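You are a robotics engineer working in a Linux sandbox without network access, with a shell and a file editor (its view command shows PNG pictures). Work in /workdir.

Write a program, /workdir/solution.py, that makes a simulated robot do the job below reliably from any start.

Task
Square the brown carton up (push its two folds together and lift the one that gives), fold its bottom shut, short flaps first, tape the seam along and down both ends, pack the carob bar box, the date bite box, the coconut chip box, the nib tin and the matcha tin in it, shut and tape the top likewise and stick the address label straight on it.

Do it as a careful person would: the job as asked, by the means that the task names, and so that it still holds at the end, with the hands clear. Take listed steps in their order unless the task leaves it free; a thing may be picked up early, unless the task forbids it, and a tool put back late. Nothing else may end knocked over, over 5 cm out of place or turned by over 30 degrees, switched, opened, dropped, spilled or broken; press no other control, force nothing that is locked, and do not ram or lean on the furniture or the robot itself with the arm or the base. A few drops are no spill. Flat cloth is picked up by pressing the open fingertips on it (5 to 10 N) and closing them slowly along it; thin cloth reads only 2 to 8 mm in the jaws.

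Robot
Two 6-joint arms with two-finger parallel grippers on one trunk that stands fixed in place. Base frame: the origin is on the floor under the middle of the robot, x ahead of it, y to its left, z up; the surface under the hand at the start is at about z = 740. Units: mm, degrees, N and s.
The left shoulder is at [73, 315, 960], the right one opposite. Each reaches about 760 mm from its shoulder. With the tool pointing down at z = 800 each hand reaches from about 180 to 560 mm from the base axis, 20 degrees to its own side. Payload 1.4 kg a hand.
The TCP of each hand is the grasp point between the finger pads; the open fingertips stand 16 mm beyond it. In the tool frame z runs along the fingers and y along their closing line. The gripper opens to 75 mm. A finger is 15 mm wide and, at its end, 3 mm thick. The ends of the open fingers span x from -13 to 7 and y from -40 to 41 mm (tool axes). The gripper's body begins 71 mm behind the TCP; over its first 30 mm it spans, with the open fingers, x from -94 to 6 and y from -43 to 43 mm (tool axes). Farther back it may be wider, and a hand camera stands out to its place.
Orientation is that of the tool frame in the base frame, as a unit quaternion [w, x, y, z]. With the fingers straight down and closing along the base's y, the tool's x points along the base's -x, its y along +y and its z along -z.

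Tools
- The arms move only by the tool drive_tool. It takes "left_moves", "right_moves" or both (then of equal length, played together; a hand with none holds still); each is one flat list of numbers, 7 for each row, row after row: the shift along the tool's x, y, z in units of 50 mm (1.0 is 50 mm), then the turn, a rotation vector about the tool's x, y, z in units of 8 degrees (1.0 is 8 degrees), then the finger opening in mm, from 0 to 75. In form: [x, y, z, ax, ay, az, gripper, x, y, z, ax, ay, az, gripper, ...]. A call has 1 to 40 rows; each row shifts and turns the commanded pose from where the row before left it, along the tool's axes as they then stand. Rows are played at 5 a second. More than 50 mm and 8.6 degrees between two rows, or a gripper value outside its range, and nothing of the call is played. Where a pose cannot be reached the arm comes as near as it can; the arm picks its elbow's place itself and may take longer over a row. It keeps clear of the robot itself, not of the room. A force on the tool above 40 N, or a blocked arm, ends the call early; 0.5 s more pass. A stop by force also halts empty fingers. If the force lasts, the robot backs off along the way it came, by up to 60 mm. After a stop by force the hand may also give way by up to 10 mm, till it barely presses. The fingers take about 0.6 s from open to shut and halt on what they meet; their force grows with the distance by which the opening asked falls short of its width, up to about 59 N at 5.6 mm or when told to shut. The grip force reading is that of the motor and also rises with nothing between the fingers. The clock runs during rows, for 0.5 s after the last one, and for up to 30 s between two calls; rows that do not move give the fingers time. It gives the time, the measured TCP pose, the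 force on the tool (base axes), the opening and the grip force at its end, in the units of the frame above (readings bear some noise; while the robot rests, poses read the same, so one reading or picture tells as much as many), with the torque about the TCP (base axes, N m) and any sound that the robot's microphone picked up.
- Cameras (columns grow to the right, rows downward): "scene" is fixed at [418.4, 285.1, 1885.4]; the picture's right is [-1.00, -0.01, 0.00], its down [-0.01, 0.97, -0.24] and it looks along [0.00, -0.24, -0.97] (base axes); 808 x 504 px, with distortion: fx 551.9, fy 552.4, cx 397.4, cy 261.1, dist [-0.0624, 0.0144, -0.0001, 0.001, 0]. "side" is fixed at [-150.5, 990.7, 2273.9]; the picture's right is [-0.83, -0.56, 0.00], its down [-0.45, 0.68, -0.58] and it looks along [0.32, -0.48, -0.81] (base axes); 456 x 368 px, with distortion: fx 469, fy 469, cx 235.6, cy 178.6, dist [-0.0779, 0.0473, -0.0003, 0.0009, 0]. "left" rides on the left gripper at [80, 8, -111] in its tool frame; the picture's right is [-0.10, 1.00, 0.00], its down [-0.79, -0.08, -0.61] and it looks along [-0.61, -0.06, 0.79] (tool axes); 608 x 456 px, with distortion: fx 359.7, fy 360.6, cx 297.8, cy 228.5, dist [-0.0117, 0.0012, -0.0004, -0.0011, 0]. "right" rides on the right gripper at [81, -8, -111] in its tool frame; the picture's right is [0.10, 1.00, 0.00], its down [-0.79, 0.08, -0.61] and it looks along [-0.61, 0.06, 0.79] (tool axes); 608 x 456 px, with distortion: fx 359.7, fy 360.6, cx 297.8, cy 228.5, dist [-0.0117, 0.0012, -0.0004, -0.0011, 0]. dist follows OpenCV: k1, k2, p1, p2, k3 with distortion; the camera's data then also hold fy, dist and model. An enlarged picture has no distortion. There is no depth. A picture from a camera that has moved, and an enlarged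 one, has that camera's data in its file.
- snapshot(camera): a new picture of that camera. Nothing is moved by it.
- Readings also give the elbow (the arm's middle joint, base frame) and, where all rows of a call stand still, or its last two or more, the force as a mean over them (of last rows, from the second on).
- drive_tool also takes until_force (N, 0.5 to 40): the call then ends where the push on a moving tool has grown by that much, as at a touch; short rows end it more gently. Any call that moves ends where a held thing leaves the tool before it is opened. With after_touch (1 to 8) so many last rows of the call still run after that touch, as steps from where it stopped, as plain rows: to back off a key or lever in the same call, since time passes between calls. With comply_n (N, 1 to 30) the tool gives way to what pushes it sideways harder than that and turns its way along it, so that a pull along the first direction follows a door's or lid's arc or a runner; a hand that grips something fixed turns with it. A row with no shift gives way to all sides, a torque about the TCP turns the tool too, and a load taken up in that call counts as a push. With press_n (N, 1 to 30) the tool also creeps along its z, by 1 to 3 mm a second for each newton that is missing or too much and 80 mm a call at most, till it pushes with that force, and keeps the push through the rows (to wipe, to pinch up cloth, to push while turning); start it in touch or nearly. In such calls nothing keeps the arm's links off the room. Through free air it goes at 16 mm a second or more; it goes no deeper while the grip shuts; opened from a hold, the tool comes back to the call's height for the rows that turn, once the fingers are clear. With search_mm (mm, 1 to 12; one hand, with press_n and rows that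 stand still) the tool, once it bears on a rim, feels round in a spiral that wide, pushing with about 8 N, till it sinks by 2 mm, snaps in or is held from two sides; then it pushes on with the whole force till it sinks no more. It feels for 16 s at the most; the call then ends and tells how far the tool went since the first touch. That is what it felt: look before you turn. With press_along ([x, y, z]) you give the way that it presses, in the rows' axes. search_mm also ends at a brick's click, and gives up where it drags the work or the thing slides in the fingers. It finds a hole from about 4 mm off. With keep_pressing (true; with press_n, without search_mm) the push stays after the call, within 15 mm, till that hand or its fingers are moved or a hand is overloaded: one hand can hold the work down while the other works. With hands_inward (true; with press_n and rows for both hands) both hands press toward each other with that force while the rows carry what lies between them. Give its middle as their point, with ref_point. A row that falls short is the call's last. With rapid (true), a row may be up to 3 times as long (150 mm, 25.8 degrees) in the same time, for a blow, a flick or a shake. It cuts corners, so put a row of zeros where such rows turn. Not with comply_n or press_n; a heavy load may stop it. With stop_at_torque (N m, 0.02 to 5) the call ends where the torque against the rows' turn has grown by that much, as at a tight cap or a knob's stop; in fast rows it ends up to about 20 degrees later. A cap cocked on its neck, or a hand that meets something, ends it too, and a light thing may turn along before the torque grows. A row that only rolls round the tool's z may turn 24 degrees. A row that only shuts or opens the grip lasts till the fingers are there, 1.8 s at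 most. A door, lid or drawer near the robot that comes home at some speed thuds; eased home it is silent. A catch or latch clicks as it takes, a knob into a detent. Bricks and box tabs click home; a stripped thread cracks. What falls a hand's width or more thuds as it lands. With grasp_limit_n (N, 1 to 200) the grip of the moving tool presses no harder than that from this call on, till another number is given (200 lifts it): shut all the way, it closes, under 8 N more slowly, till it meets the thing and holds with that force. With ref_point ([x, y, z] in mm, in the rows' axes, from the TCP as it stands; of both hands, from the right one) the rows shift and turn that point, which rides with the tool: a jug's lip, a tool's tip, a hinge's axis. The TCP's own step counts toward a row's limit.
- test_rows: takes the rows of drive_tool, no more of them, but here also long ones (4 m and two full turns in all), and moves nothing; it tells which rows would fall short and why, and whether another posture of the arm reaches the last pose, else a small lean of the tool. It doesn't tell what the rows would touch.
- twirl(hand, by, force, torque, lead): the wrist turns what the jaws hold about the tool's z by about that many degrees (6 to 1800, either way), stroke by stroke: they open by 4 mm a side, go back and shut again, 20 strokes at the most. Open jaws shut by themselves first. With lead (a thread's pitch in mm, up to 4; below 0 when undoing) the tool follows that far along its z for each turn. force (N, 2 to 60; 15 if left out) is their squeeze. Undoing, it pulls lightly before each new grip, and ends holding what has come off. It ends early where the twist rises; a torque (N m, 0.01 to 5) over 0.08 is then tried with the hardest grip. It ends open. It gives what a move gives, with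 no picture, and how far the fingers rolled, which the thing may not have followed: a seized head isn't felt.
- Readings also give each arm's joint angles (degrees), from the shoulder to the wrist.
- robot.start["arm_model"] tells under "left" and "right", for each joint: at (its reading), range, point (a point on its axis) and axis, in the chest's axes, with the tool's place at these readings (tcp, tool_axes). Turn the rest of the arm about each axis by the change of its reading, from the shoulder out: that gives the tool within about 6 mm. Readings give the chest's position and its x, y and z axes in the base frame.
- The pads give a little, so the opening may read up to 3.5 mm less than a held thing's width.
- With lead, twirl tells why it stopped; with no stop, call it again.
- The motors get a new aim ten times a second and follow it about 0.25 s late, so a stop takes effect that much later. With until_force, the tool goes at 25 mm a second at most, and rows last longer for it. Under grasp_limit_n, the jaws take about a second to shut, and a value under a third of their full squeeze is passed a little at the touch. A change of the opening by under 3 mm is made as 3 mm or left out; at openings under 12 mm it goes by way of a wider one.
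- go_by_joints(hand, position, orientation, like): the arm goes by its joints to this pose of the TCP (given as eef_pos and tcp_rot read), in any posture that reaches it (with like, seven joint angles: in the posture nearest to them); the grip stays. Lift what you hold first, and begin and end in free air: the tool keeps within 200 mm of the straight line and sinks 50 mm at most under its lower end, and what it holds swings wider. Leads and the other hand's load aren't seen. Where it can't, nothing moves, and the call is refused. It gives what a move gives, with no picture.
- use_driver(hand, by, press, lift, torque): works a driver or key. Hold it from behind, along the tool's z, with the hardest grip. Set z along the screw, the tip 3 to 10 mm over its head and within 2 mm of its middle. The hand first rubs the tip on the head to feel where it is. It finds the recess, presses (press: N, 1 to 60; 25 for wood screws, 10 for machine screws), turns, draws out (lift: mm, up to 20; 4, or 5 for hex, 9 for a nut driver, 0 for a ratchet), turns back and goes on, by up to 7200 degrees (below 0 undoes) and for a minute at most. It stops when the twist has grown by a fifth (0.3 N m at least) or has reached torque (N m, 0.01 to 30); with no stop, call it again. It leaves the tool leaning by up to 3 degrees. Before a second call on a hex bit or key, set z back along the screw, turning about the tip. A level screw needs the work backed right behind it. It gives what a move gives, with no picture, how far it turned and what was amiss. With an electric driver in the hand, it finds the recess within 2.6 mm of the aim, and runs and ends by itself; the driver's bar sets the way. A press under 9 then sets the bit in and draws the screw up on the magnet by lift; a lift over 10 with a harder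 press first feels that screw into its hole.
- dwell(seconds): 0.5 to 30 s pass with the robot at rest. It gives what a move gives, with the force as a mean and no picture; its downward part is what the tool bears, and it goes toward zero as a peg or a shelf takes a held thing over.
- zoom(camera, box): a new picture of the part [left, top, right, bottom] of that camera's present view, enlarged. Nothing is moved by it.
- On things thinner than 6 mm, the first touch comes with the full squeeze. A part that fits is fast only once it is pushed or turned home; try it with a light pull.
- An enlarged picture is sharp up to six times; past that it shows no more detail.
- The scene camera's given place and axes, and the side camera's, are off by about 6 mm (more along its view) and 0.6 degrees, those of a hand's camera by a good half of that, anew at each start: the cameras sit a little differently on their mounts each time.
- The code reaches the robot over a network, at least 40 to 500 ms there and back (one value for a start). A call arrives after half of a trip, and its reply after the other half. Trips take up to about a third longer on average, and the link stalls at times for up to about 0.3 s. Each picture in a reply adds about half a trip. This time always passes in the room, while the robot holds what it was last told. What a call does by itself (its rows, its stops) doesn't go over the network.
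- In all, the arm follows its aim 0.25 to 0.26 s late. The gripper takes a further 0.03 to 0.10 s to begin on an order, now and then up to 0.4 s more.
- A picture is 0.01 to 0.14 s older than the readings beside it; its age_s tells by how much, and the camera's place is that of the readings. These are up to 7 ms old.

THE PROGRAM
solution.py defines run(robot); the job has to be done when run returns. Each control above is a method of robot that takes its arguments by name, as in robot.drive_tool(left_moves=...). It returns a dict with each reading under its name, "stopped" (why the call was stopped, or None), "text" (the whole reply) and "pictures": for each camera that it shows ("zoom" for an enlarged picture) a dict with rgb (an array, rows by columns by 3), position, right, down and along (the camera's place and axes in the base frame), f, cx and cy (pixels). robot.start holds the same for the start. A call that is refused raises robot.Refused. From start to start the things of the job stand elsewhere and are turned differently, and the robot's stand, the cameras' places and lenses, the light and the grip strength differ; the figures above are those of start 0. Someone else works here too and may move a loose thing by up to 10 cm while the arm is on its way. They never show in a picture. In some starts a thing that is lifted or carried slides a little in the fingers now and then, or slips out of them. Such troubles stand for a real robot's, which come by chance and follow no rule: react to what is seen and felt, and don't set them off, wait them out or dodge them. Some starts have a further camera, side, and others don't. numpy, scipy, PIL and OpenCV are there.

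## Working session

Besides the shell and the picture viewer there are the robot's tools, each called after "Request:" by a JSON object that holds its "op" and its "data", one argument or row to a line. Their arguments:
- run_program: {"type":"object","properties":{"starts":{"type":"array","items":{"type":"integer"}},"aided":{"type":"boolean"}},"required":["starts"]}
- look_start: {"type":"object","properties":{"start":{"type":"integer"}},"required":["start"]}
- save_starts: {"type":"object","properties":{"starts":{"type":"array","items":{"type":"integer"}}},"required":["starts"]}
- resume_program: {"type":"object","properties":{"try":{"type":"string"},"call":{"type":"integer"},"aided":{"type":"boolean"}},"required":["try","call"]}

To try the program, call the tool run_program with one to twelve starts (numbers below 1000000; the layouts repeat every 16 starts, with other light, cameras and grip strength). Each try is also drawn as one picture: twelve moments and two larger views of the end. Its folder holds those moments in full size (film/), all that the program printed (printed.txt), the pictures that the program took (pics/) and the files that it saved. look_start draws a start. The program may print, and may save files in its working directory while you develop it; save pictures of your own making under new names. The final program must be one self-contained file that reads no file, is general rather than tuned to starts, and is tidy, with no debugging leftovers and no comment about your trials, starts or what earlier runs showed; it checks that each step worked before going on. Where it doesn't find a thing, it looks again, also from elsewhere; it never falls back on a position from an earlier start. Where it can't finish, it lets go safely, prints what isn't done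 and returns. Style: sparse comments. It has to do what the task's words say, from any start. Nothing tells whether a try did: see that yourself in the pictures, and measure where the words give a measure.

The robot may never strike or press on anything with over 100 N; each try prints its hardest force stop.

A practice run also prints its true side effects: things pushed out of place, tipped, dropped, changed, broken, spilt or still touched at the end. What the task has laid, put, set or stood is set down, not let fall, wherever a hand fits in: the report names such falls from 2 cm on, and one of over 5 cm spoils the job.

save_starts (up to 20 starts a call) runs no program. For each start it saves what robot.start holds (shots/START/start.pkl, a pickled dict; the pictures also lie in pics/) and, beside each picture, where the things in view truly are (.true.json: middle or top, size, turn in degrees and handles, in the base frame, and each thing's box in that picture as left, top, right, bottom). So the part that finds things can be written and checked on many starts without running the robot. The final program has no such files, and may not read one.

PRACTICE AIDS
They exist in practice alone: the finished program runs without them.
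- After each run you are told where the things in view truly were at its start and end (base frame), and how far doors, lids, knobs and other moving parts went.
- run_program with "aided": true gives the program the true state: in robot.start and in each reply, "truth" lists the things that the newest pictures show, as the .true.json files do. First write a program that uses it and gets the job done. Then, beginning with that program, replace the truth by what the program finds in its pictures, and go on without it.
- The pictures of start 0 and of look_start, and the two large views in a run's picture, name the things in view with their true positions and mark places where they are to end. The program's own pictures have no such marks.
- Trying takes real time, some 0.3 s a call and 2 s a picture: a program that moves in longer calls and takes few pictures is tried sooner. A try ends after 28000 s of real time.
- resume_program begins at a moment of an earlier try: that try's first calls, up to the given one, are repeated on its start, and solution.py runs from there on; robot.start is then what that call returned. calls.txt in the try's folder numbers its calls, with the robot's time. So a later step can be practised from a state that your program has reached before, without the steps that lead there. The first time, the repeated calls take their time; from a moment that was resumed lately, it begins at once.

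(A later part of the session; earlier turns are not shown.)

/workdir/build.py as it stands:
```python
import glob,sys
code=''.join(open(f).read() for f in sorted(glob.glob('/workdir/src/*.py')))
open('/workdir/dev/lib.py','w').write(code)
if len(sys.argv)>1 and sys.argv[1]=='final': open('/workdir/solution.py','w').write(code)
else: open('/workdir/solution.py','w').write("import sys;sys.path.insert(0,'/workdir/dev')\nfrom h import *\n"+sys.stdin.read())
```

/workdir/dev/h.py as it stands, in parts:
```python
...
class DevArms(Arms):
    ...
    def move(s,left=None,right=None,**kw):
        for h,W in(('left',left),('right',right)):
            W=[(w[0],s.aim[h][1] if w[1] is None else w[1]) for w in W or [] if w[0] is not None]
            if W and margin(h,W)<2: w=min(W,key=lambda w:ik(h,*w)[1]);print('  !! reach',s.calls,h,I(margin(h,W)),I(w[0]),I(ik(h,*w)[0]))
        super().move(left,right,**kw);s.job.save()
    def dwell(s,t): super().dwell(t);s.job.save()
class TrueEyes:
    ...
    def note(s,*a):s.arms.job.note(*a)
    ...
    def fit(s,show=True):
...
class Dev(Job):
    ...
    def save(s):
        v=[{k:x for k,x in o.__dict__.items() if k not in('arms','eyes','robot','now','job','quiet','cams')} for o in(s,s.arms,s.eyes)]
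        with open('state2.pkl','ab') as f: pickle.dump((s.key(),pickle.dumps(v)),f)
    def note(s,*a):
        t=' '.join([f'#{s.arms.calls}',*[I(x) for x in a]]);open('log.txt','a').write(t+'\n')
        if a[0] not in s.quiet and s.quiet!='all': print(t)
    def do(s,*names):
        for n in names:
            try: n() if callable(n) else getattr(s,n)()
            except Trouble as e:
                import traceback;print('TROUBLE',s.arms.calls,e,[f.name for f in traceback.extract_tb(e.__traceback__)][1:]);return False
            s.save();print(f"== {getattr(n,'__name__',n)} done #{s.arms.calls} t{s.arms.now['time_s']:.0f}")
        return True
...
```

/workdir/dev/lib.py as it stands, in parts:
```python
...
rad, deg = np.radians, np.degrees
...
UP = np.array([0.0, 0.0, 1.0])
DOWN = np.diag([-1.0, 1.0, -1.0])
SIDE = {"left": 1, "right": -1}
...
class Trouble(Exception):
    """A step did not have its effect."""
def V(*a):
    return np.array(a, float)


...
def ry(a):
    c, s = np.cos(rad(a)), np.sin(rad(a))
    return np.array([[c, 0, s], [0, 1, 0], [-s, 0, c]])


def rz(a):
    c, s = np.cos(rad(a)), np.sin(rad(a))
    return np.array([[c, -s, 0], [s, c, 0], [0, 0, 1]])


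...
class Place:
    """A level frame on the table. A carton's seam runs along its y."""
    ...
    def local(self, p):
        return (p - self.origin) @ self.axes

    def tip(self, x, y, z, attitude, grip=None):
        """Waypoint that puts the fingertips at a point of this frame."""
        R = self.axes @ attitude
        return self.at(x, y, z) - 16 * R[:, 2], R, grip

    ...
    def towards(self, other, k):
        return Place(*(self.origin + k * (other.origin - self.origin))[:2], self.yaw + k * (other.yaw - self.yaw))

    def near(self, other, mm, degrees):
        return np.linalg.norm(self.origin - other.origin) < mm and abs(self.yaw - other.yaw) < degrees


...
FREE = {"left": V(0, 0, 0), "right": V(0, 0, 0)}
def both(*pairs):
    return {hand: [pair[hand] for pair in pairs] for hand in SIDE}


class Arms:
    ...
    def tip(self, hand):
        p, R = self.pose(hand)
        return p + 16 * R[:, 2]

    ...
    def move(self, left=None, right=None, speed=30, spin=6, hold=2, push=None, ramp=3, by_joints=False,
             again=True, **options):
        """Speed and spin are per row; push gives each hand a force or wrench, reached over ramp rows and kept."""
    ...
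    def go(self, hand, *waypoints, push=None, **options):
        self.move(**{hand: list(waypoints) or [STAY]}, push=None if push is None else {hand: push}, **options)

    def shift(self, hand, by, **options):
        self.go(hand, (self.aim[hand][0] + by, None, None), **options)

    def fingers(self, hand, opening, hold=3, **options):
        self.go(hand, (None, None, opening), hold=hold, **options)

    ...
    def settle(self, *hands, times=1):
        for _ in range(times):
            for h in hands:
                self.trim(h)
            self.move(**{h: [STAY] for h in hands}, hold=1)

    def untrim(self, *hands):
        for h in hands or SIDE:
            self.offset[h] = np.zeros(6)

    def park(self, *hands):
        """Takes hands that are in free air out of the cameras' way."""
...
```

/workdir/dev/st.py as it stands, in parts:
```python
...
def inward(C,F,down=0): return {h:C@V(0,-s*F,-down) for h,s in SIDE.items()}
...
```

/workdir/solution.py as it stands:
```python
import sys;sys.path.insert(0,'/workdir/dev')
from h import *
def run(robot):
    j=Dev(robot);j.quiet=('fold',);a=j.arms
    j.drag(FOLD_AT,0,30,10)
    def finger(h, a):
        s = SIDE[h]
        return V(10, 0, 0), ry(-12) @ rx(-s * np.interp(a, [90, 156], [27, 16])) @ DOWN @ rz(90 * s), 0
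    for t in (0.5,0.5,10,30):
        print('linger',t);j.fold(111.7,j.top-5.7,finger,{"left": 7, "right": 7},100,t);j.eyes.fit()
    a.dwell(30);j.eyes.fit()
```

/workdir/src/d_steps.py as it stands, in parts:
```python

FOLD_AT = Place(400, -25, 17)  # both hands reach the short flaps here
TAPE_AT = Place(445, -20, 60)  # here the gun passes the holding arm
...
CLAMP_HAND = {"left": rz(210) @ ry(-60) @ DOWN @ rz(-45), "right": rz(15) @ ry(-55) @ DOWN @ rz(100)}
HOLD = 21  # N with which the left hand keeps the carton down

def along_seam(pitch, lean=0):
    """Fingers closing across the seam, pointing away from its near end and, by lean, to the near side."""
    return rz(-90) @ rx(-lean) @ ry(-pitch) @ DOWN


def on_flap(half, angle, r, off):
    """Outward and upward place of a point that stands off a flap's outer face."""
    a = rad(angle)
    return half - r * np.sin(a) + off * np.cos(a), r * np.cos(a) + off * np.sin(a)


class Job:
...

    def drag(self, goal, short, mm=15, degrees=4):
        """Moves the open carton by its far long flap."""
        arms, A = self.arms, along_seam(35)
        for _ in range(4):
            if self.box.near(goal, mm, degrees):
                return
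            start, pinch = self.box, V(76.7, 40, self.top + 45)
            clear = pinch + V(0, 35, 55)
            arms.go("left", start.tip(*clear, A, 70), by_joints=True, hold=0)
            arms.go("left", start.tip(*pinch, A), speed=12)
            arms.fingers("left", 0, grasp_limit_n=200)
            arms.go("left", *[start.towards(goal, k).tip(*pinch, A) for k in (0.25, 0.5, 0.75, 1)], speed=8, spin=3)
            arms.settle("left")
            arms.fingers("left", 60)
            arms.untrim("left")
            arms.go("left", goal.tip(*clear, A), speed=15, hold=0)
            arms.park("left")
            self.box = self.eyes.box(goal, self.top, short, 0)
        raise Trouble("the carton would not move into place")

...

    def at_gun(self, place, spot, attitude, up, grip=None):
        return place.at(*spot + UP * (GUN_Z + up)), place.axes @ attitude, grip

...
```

```bash
cd /workdir; python - <<'E'
p='/workdir/src/d_steps.py';s=open(p).read()
a=s.index('    def drag(self');b=s.index('    def at_gun(')
s=s[:a]+'''    def tow(self, goal, spot, attitude):
        """Takes the carton, which the left hand has by a flap, to the goal."""
        path = [self.box.towards(goal, k).tip(*spot, attitude) for k in (0.25, 0.5, 0.75, 1)]
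        self.arms.go("left", *path, speed=8, spin=3)
        self.arms.settle("left")
        self.box = goal

    def let_flap_go(self, spot, lean):
        arms = self.arms
        arms.fingers("left", 50)
        arms.untrim("left")
        arms.shift("left", self.box.axes @ ry(-lean) @ V(0, 25, 95 - spot[2] + self.top), speed=12, hold=0)
        arms.park("left")

    def drag(self, goal, short, lean, mm=15, degrees=4):
        """Moves the open carton by its far long flap, which leans inward by lean."""
        arms, A = self.arms, along_seam(35, -lean)
        spot = V(76.7, 40, self.top - 2) + ry(-lean) @ V(0, 0, 45)
        for _ in range(4):
            if self.box.near(goal, mm, degrees):
                return
            arms.go("left", self.box.tip(*spot + ry(-lean) @ V(0, 35, 55), A, 70), by_joints=True, hold=0)
            arms.go("left", self.box.tip(*spot, A), speed=12)
            arms.fingers("left", 0, grasp_limit_n=200)
            self.tow(goal, spot, A)
            self.let_flap_go(spot, lean)
            self.box = self.eyes.box(goal, self.top, short, lean)
        raise Trouble("the carton would not move into place")

    def fold(self, half, hinge, finger, off, end):
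        """Folds two opposite flaps inward at once; the push follows the angle and radius that the hands read."""
        arms, box = self.arms, self.box
        out = {h: s * (V(0, 1, 0) if half > 100 else V(1, 0, 0)) for h, s in SIDE.items()}

        def radius(a):
            return np.interp(a, [30, 90], [58, 50])

        def pair(a, away=0, up=0):
            tips = {}
            for h in SIDE:
                x, z = on_flap(half, a, radius(a), off[h])
                spot, attitude, grip = finger(h, a)
                tips[h] = box.tip(*spot + out[h] * (x + away) + UP * (hinge + z + up), attitude, grip)
            return tips

        arms.move(**both(pair(0, 22, 50)), by_joints=True, hold=0)
        arms.move(**both(pair(0, 22)), speed=10)
        arms.settle(*SIDE)
        arms.move(**both(pair(0)), speed=10)
        force, angle, stalled = {h: V(2, 0) for h in SIDE}, dict.fromkeys(SIDE, 0), 0
        while min(angle.values()) < end and stalled < 5:
            least = min(angle.values())
            goal = min(least + 14, end + 6)
            c, s = np.cos(rad(goal - 6)), np.sin(rad(goal - 6))
            push = {h: box.axes @ (f[0] * (-c * out[h] - s * UP) + f[1] * (c * UP - s * out[h])) for h, f in force.items()}
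            arms.move(**both(pair(goal)), speed=8, hold=1, ramp=2, push=push)
            for h in SIDE:
                p = box.local(arms.tip(h)) - finger(h, goal)[0]
                x, z = half - p @ out[h], p[2] - hinge
                r = np.hypot(x, z)
                angle[h] = deg(np.arctan2(x, z) + np.arcsin(min(1, off[h] / r)))
                force[h] = np.clip(force[h] + V((goal - angle[h] - 3) * 0.22, (radius(angle[h]) - r) * 0.2), [1, -5], [17, 6])
            self.note("fold", goal, angle, force)
            stalled = stalled + 1 if min(angle.values()) < least + 1.5 else 0
        return pair

    def fold_short(self):
        """Folds the short flaps and, as they would spring back, tips the far long flap over their edges."""
        arms = self.arms

        def astride(lean, opening):
            return ry(-lean) @ V(opening / 2 + 1.5, 0, 0), along_seam(14, -lean), opening

        def finger(h, a):
            if h == "right":
                return V(-8, 0, 0), rz(180) @ along_seam(np.interp(a, [30, 90], [27, 36]), 15), 0
            spot, _, opening = astride(12, 50)
            return spot + V(58, 0, 0), along_seam(np.interp(a, [30, 90], [25, 14]), -12), opening

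        def tipping(x, z, lean, opening):
            spot, attitude, _ = astride(lean, opening)
            return self.box.tip(*spot + V(x, 60, self.top + z), attitude, opening)

        self.drag(FOLD_AT, 0, 0, 25, 8)
        self.fold(111.7, self.top - 5.7, finger, {"left": 7, "right": 7}, 96)
        self.eyes.fit()
        arms.go("left", tipping(66, -9, 14, 30), tipping(68, -9, 20, 14), speed=5, hold=1)
        arms.go("left", tipping(68, -9, 38, 13), tipping(68, -7, 58, 12), spin=4)
        self.eyes.fit()
        arms.untrim()
        arms.move(left=[tipping(68, -2, 40, 12)], right=[self.box.tip(-15, -75, self.top + 25, finger("right", 90)[1])],
                  speed=8, spin=4, hold=0, push=FREE)
        spot, A = V(76.7, 55, self.top - 2) + ry(-LEAN) @ V(0, 0, 35), along_seam(25, -LEAN)
        arms.move(left=[self.box.tip(*spot, A, 12)], right=[self.box.tip(-15, -150, self.top + 110, finger("right", 90)[1])],
                  speed=10, hold=0)
        arms.park("right")
        arms.fingers("left", 0, grasp_limit_n=200)
        self.eyes.fit()
        self.tow(TAPE_AT, spot, A)
        self.let_flap_go(spot, LEAN)
        self.box = self.eyes.box(self.box, self.top, 88, LEAN)

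    def fold_long(self):
        def finger(h, a):
            return V(0, 35, 0), *((along_seam(27, 25), 0) if h == "left" else (ry(-33) @ DOWN, 70))

        self.drag(TAPE_AT, 88, LEAN)
        pair = self.fold(76.7, self.top - 2, finger, {"left": 6, "right": 7}, 88)
        self.arms.untrim()
        self.arms.move(**both(pair(68, 0, 4), pair(45, 10, 20), pair(20, 10, 55)), speed=15, hold=0, push=FREE)
        self.arms.park()
        self.box = self.eyes.box(self.box, self.top, 88, 48)

'''+s[b:]
s=s.replace("HOLD = 21","LEAN = 22  # the far long flap stays at this angle over the short flaps\nHOLD = 21").replace("Place(400, -25, 17)","Place(400, -25, 15)")
open(p,'w').write(s)
E
python build.py <<'E'
def run(robot):
    j=Dev(robot);j.do('fold_short','fold_long')
E
```

```text
(no output)
```

Request:
{"op": "resume_program", "data": {
  "try": "078_start9",
  "call": 236,
  "aided": true
}}

```text
start 9: the program ran to its end; ended at 454 s after 47 calls; force stops 0; side effects: parcel is still touched; parcel front top is still touched; parcel left top is still touched; picture: runs/079_start9/film.png
truly, at the start (base frame, mm): brown carton middle [396.0, -24.0, 742.0], turned -99.0 degrees; carob bar box middle [319.0, 270.0, 764.0], turned -92.0 degrees; brown carton inside top [352.0, -18.0, 818.0], turned -99.0 degrees; date bite box middle [399.0, 267.0, 766.0], turned -92.0 degrees; coconut chip box middle [474.0, 265.0, 766.0], turned -92.0 degrees; nib tin middle [547.0, 308.0, 767.0], turned -92.0 degrees; matcha tin middle [544.0, 218.0, 767.0], turned -92.0 degrees; address label middle [749.0, -386.0, 815.0], turned -64.0 degrees; brown carton front bottom flap middle [308.0, -11.0, 742.0], turned to 0.0 degrees (shut 90.0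, open 0.0); brown carton left bottom flap middle [317.0, 23.0, 748.0], turned to 0.0 degrees (shut 90.0, open 0.0); brown carton back bottom flap middle [285.0, -159.0, 751.0], turned to 0.0 degrees (shut 90.0, open 0.0); brown carton left wall middle [401.0, 10.0, 748.0], turned to 2.0 degrees (shut 90.0, open 0.0); brown carton back wall middle [373.0, -172.0, 751.0], turned to 178.0 degrees (shut 90.0, open 0.0); brown carton front top flap middle [484.0, -38.0, 742.0], turned to 0.0 degrees (shut 90.0, open 0.0); brown carton left top flap middle [485.0, -3.0, 748.0], turned to 0.0 degrees (shut 90.0, open 0.0); brown carton back top flap middle [461.0, -186.0, 751.0], turned to 0.0 degrees (shut 90.0, open 0.0)
truly, at the end (base frame, mm): brown carton middle [470.0, -7.0, 794.0], turned -80.0 degrees; carob bar box middle [319.0, 270.0, 764.0], turned -92.0 degrees; date bite box middle [399.0, 267.0, 766.0], turned -92.0 degrees; coconut chip box middle [474.0, 265.0, 766.0], turned -92.0 degrees; nib tin middle [547.0, 308.0, 767.0], turned -92.0 degrees; matcha tin middle [544.0, 218.0, 767.0], turned -92.0 degrees; address label middle [749.0, -386.0, 815.0], turned -64.0 degrees; brown carton right top flap middle [408.0, -94.0, 846.0], turned to 83.9 degrees (shut 90.0, open 0.0); brown carton left top flap middle [381.0, 51.0, 840.0], turned to 90.4 degrees (shut 90.0, open 0.0); brown carton front top flap middle [451.0, -10.0, 878.0], turned to 30.0 degrees (shut 90.0, open 0.0); brown carton right wall middle [415.0, -132.0, 795.0], turned to 89.6 degrees (shut 90.0, open 0.0); brown carton left wall middle [375.0, 88.0, 793.0], turned to 89.6 degrees (shut 90.0, open 0.0); brown carton back top flap middle [318.0, -35.0, 882.0], turned to -1.4 degrees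 (shut 90.0, open 0.0); brown carton left bottom flap middle [382.0, 50.0, 746.0], turned to 89.8 degrees (shut 90.0, open 0.0); brown carton right bottom flap middle [408.0, -95.0, 748.0], turned to 89.8 degrees (shut 90.0, open 0.0); brown carton front bottom flap middle [433.0, -15.0, 744.0], turned to 90.1 degrees (shut 90.0, open 0.0)
truly, parts that move: brown carton front bottom flap turns from 90 (shut) to 0 (open) degrees: 0 at the start, 0 to 90.2 on the way, 90.1 at the end; brown carton left bottom flap turns from 90 (shut) to 0 (open) degrees: 0 at the start, 0 to 89.9 on the way, 89.8 at the end; brown carton back bottom flap turns from 90 (shut) to 0 (open) degrees: 0 at the start, 0 to 90.2 on the way, 90.2 at the end; brown carton left wall turns from 90 (shut) to 0 (open) degrees: 2 at the start, 2 to 89.6 on the way, 89.6 at the end; brown carton back wall turns from 90 (shut) to 0 (open) degrees: 178 at the start, 90.4 to 178 on the way, 90.4 at the end; brown carton front top flap turns from 90 (shut) to 0 (open) degrees: 0 at the start, 0 to 47.5 on the way, 30 at the end; brown carton left top flap turns from 90 (shut) to 0 (open) degrees: 0 at the start, 0 to 99.1 on the way, 90.4 at the end; brown carton back top flap turns from 90 (shut) to 0 (open) degrees: 0 at the start, -1.9 to 0.5 on the way, -1.4 at the end
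resumed at 233 err 3.6
#244 box 341,57,792 106 top 0,1,100 fb90 bt-0 ft1 lt1 rt-1
#255 box 408,-20,792 17 top 0,0,100 bt-0 lt1 rt-1 lw90 rw90
#260 fold 14 11/13 2,0/2,0
#261 fold 25 21/21 2,0/2,1
#262 fold 35 30/29 3,1/2,3
#263 fold 43 35/37 4,1/3,3
#264 fold 49 42/45 5,2/3,4
#265 fold 56 53/54 5,2/3,3
#266 fold 67 68/64 4,2/3,3
#267 fold 78 79/73 3,2/3,1
#268 fold 87 85/82 3,1/4,0
#269 fold 96 92/93 3,0/4,-1
#270 fold 102 102/99 3,0/4,-1
#272 box 384,-11,793 1 top 0,0,100 fb90 lb90 rb90 bt-0 ft0 lt99 rt97 lw90 rw90
  ## 274 the left wrist leant on something, up to 18 N
#276 box 399,-22,792 10 top 0,0,100 fb90 lb90 bt-2 ft48 lt92 rt108 lw90 rw90
  ## 277 the left wrist leant on something, up to 18 N
  STOP 278 stopped in row 2 (left hand): the held thing left the tool; the commanded pose is now the measured one
TROUBLE 280 stopped in row 2 (left hand): the held thing left the tool; the commanded pose is now the measured one ['fold_short', 'move', 'move']
```

```bash
cd /workdir; python - <<'E'
p='/workdir/src/d_steps.py';s=open(p).read()
a=s.index('        return pair\n');b=s.index('    def at_gun(')
s=s[:a]+'''        arms.untrim()
        arms.move(**both(pair(end - 20, 0, 4), pair(45, 10, 20), pair(20, 10, 55)), speed=15, hold=0, push=FREE)
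        arms.park()

    def fold_short(self):
        def finger(h, a):
            return V(10, 0, 0), rz(90 - 90 * SIDE[h]) @ along_seam(27, -12 * SIDE[h]), 0

        self.drag(FOLD_AT, 0, 0, 25, 8)
        self.fold(111.7, self.top - 5.7, finger, {"left": 7, "right": 7}, 98)
        self.box = self.eyes.box(self.box, self.top, 58, 0)

    def trap_short(self):
        """The short flaps spring back: both hands press them down while the left tips the far long flap over them."""
        arms, box = self.arms, self.box
        aside = rz(180) @ along_seam(36, 15)

        def astride(x, y, z, lean, opening):
            inner = V(x, y, self.top + z)
            return box.tip(*inner + ry(-lean) @ V(opening / 2 + 1.5, 0, 0), along_seam(14, -lean), opening)

        def pair(y, z):
            return {"left": astride(58, y, z, 12, 50), "right": box.tip(-12, -y, self.top + z, aside, 0)}

        arms.move(**both(pair(75, 105)), by_joints=True, hold=0)
        arms.move(**both(pair(72, 45)), speed=12)
        arms.settle(*SIDE)
        arms.move(**both(pair(69, 22), pair(62, 5), pair(61, -8)), speed=6, ramp=10, push={h: -3 * UP for h in SIDE})
        for _ in range(4):
            if max(arms.tip(h)[2] - arms.aim[h][0][2] - 16 * arms.aim[h][1][2, 2] for h in SIDE) < 2:
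                break
            arms.settle(*SIDE)
        self.eyes.fit()
        arms.go("left", astride(66, 61, -8, 14, 30), astride(70, 61, -8, 20, 11), speed=5, hold=1)
        arms.go("left", astride(70, 61, -6, 35, 8), astride(71, 61, -4, 48, 7), spin=4)
        self.eyes.fit()
        arms.untrim()
        arms.move(left=[astride(60, 61, 0, 36, 25)], right=[box.tip(-15, -75, self.top + 25, aside)], spin=4, hold=0, push=FREE)
        arms.move(left=[box.tip(*self.pinch(LEAN))], right=[box.tip(-15, -150, self.top + 110, aside)], speed=10, hold=0)
        arms.park("right")
        self.tow(TAPE_AT, 88, LEAN)

    def fold_long(self):
        def finger(h, a):
            return V(0, 35, 0), *((along_seam(27, 25), 0) if h == "left" else (ry(-33) @ DOWN, 70))

        self.drag(TAPE_AT, 88, LEAN)
        self.fold(76.7, self.top - 2, finger, {"left": 6, "right": 7}, 88)
        self.box = self.eyes.box(self.box, self.top, 88, 48)

'''+s[b:]
a=s.index('    def tow(self');b=s.index('    def fold(self')
s=s[:a]+'''    def pinch(self, lean, clear=False):
        """Where and how the left hand takes the far long flap, which leans inward."""
        spot = V(76.7, 40, self.top - 2) + ry(-lean) @ (V(0, 35, 100) if clear else V(0, 0, 45))
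        return *spot, along_seam(35, -lean)

    def tow(self, goal, short, lean):
        arms = self.arms
        arms.fingers("left", 0, grasp_limit_n=200)
        arms.go("left", *[self.box.towards(goal, k).tip(*self.pinch(lean)) for k in (0.25, 0.5, 0.75, 1)], speed=8, spin=3)
        arms.settle("left")
        arms.fingers("left", 60)
        arms.untrim("left")
        arms.go("left", goal.tip(*self.pinch(lean, True)), speed=15, hold=0)
        arms.park("left")
        self.box = self.eyes.box(goal, self.top, short, lean)

    def drag(self, goal, short, lean, mm=15, degrees=4):
        """Moves the open carton by its far long flap."""
        for _ in range(4):
            if self.box.near(goal, mm, degrees):
                return
            self.arms.go("left", self.box.tip(*self.pinch(lean, True), 70), by_joints=True, hold=0)
            self.arms.go("left", self.box.tip(*self.pinch(lean)), speed=12)
            self.tow(goal, short, lean)
        raise Trouble("the carton would not move into place")

'''+s[b:]
s=s.replace("LEAN = 22","LEAN = 18")
open(p,'w').write(s)
p='/workdir/dev/h.py';s=open(p).read()
s=s.replace("        super().move(left,right,**kw);s.job.save()","        s.job.save();super().move(left,right,**kw);s.job.save()")
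open(p,'w').write(s)
E
python build.py <<'E'
def run(robot):
    j=Dev(robot);j.quiet=('fold',);j.box=j.eyes.box(0,0,0,0);j.do('fold_short','trap_short','fold_long')
E
```

```text
Traceback (most recent call last):
  File "<stdin>", line 54, in <module>
ValueError: substring not found
```

Request:
{"op": "resume_program", "data": {
  "try": "078_start9",
  "call": 236,
  "aided": true
}}

```text
start 9: the program ran to its end; ended at 407 s after 22 calls; force stops 0; side effects: parcel back is still touched; parcel left top is still touched; parcel right top is still touched; parcel back top is still touched; picture: runs/080_start9/film.png
truly, at the start (base frame, mm): brown carton middle [396.0, -24.0, 742.0], turned -99.0 degrees; carob bar box middle [319.0, 270.0, 764.0], turned -92.0 degrees; brown carton inside top [352.0, -18.0, 818.0], turned -99.0 degrees; date bite box middle [399.0, 267.0, 766.0], turned -92.0 degrees; coconut chip box middle [474.0, 265.0, 766.0], turned -92.0 degrees; nib tin middle [547.0, 308.0, 767.0], turned -92.0 degrees; matcha tin middle [544.0, 218.0, 767.0], turned -92.0 degrees; address label middle [749.0, -386.0, 815.0], turned -64.0 degrees; brown carton front bottom flap middle [308.0, -11.0, 742.0], turned to 0.0 degrees (shut 90.0, open 0.0); brown carton left bottom flap middle [317.0, 23.0, 748.0], turned to 0.0 degrees (shut 90.0, open 0.0); brown carton back bottom flap middle [285.0, -159.0, 751.0], turned to 0.0 degrees (shut 90.0, open 0.0); brown carton left wall middle [401.0, 10.0, 748.0], turned to 2.0 degrees (shut 90.0, open 0.0); brown carton back wall middle [373.0, -172.0, 751.0], turned to 178.0 degrees (shut 90.0, open 0.0); brown carton front top flap middle [484.0, -38.0, 742.0],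 turned to 0.0 degrees (shut 90.0, open 0.0); brown carton left top flap middle [485.0, -3.0, 748.0], turned to 0.0 degrees (shut 90.0, open 0.0); brown carton back top flap middle [461.0, -186.0, 751.0], turned to 0.0 degrees (shut 90.0, open 0.0)
truly, at the end (base frame, mm): brown carton middle [317.0, -40.0, 792.0], turned 99.0 degrees; carob bar box middle [319.0, 270.0, 764.0], turned -92.0 degrees; date bite box middle [399.0, 267.0, 766.0], turned -92.0 degrees; coconut chip box middle [474.0, 265.0, 766.0], turned -92.0 degrees; nib tin middle [547.0, 308.0, 767.0], turned -92.0 degrees; matcha tin middle [544.0, 218.0, 767.0], turned -92.0 degrees; address label middle [749.0, -386.0, 815.0], turned -64.0 degrees; brown carton left top flap middle [404.0, -100.0, 835.0], turned to 96.5 degrees (shut 90.0, open 0.0); brown carton right top flap middle [381.0, 45.0, 836.0], turned to 94.7 degrees (shut 90.0, open 0.0); brown carton left wall middle [410.0, -138.0, 792.0], turned to 89.6 degrees (shut 90.0, open 0.0); brown carton back top flap middle [456.0, -17.0, 879.0], turned to 20.0 degrees (shut 90.0, open 0.0); brown carton back wall middle [468.0, -15.0, 792.0], turned to 90.4 degrees (shut 90.0, open 0.0); brown carton right wall middle [375.0, 83.0, 792.0], turned to 89.6 degrees (shut 90.0, open 0.0); brown carton left bottom flap middle [404.0, -100.0, 746.0], turned to 89.9 degrees (shut 90.0, open 0.0); brown carton front top flap middle [318.0, -40.0, 881.0], turned to 1.2 degrees (shut 90.0, open 0.0); brown carton right bottom flap middle [381.0, 45.0, 746.0], turned to 89.9 degrees (shut 90.0, open 0.0)
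truly, parts that move: brown carton front bottom flap turns from 90 (shut) to 0 (open) degrees: 0 at the start, 0 to 0 on the way, 0 at the end; brown carton left bottom flap turns from 90 (shut) to 0 (open) degrees: 0 at the start, 0 to 89.9 on the way, 89.9 at the end; brown carton back bottom flap turns from 90 (shut) to 0 (open) degrees: 0 at the start, 0 to 90.2 on the way, 90.2 at the end; brown carton left wall turns from 90 (shut) to 0 (open) degrees: 2 at the start, 2 to 89.6 on the way, 89.6 at the end; brown carton back wall turns from 90 (shut) to 0 (open) degrees: 178 at the start, 90.4 to 178 on the way, 90.4 at the end; brown carton front top flap turns from 90 (shut) to 0 (open) degrees: 0 at the start, 0 to 1.2 on the way, 1.2 at the end; brown carton left top flap turns from 90 (shut) to 0 (open) degrees: 0 at the start, 0 to 97.5 on the way, 96.5 at the end; brown carton back top flap turns from 90 (shut) to 0 (open) degrees: 0 at the start, -0.5 to 20 on the way, 20 at the end
resumed at 233 err 3.6
#235 box 403,-26,791 19 top 1,0,100 ft1 lt1 rt1 lw90 rw90
#252 box 375,-14,792 0 top 0,0,100 bb90 lb90 rb90 bt-0 lt96 rt97 lw90 rw90
  STOP 254 stopped in row 2 (left hand): the held thing left the tool; the commanded pose is now the measured one
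TROUBLE 255 stopped in row 2 (left hand): the held thing left the tool; the commanded pose is now the measured one ['fold_short', 'go', 'move', 'move']
```

```bash
cd /workdir; wc -l src/*.py dev/*.py; cat src/a_geometry.py
```

```text
   138 src/a_geometry.py
   168 src/b_arms.py
     7 src/c_vision.py
   449 src/d_steps.py
   162 dev/core.py
   100 dev/h.py
   762 dev/lib.py
    27 dev/s1.py
     9 dev/s2.py
    21 dev/s3.py
    28 dev/s4.py
   400 dev/st.py
   180 dev/x.py
  2451 total
"""Squares up the brown carton, tapes its bottom, packs it, tapes its top and labels it."""
import re

import cv2
import numpy as np
from scipy import ndimage
from scipy.optimize import least_squares, minimize
from scipy.spatial.transform import Rotation

rad, deg = np.radians, np.degrees
TABLE = 740.0
UP = np.array([0.0, 0.0, 1.0])
DOWN = np.diag([-1.0, 1.0, -1.0])
SIDE = {"left": 1, "right": -1}
LOW = np.array([-148, -88, 17, -88, 2, -118.0])
HIGH = np.array([173, 118, 175, 88, 178, 118.0])
STIFFNESS = np.array([78, 80, 80, 28, 11, 10.0])  # N m per radian


class Trouble(Exception):
    """A step did not have its effect."""


def V(*a):
    return np.array(a, float)


def unit(v):
    return np.asarray(v, float) / np.linalg.norm(v)


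def rx(a):
    c, s = np.cos(rad(a)), np.sin(rad(a))
    return np.array([[1, 0, 0], [0, c, -s], [0, s, c]])


def ry(a):
    c, s = np.cos(rad(a)), np.sin(rad(a))
    return np.array([[c, 0, s], [0, 1, 0], [-s, 0, c]])


def rz(a):
    c, s = np.cos(rad(a)), np.sin(rad(a))
    return np.array([[c, -s, 0], [s, c, 0], [0, 0, 1]])


def rotvec(R):
    return deg(Rotation.from_matrix(R).as_rotvec())


def from_rotvec(v):
    return Rotation.from_rotvec(rad(v)).as_matrix()


def wrap(a, period=360.0):
    return (a + period / 2) % period - period / 2


def heading(v):
    return deg(np.arctan2(v[1], v[0]))


class Place:
    """A level frame on the table. A carton's seam runs along its y."""

    def __init__(self, x, y, yaw):
        self.origin, self.yaw, self.axes = V(x, y, TABLE), float(yaw), rz(yaw)

    def at(self, x, y, z):
        return self.origin + self.axes @ V(x, y, z)

    def local(self, p):
        return (p - self.origin) @ self.axes

    def tip(self, x, y, z, attitude, grip=None):
        """Waypoint that puts the fingertips at a point of this frame."""
        R = self.axes @ attitude
        return self.at(x, y, z) - 16 * R[:, 2], R, grip

    def moved(self, x=0, y=0, yaw=0):
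        return Place(*self.at(x, y, 0)[:2], self.yaw + yaw)

    def towards(self, other, k):
        return Place(*(self.origin + k * (other.origin - self.origin))[:2], self.yaw + k * (other.yaw - self.yaw))

    def near(self, other, mm, degrees):
        return np.linalg.norm(self.origin - other.origin) < mm and abs(self.yaw - other.yaw) < degrees


def shoulder(hand):
    return V(60, 300 * SIDE[hand], 960)


def ik(hand, p, R):
    """Joint angles for a TCP pose and their least margin to a limit, in degrees."""
    s = SIDE[hand]
    w = p - R @ V(44, 0, 166.3) - shoulder(hand)
    yaw = heading(w)
    N = rz(-yaw) @ R @ DOWN
    lean = deg(np.arcsin(np.clip(-N[1, 2], -1, 1)))
    pitch = deg(np.arctan2(N[0, 2], N[2, 2]))
    roll = deg(np.arctan2(N[1, 0], N[1, 1]))
    r = np.hypot(w[0], w[1]) - 20 + 74 * np.sin(rad(pitch))
    h = w[2] + 74 * np.cos(rad(pitch))
    span = np.hypot(r, h)
    d = np.clip(span, 20, 516.2)
    q2 = deg(np.arctan2(r, h) - np.arccos((d * d + 264 ** 2 - 252.24 ** 2) / (2 * 264 * d)))
    q3 = deg(np.arccos((d * d - 264 ** 2 - 252.24 ** 2) / (2 * 264 * 252.24))) + 13.76
    q = V(-s * yaw, q2, q3, wrap(pitch + 180 - q2 - q3), 90 + s * lean, s * roll)
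    return q, min(np.min(q - LOW), np.min(HIGH - q), (512 - span) / 1.5)


def links(hand, q):
    """Shoulder, elbow, wrist pitch, wrist centre, TCP and tool axes for joint angles."""
    s = SIDE[hand]
    Z = rz(-s * q[0])
    a = shoulder(hand) + Z @ V(20, 0, 0)
    b = a + Z @ ry(q[1]) @ V(0, 0, 264)
    c = b + Z @ ry(q[1] + q[2] - 90) @ V(245, 0, 60)
    P = Z @ ry(q[1] + q[2] + q[3] - 180)
    w = c + P @ V(0, 0, -74)
    R = P @ rx(s * (q[4] - 90)) @ rz(s * q[5]) @ DOWN
    return a, b, c, w, w + R @ V(44, 0, 166.3), R


def jacobian(hand, q):
    """TCP shift (m) and turn for one radian of each joint."""
    p, R = links(hand, q)[4:]
    J = np.zeros((6, 6))
    for i in range(6):
        p1, R1 = links(hand, q + 0.01 * np.eye(6)[i])[4:]
        D = R1 @ R.T
        J[:, i] = np.r_[(p1 - p) / 1000, D[2, 1], D[0, 2], D[1, 0]] / rad(0.01)
    return J


def margin(hand, waypoints):
    return min(ik(hand, *w[:2])[1] for w in waypoints)
```

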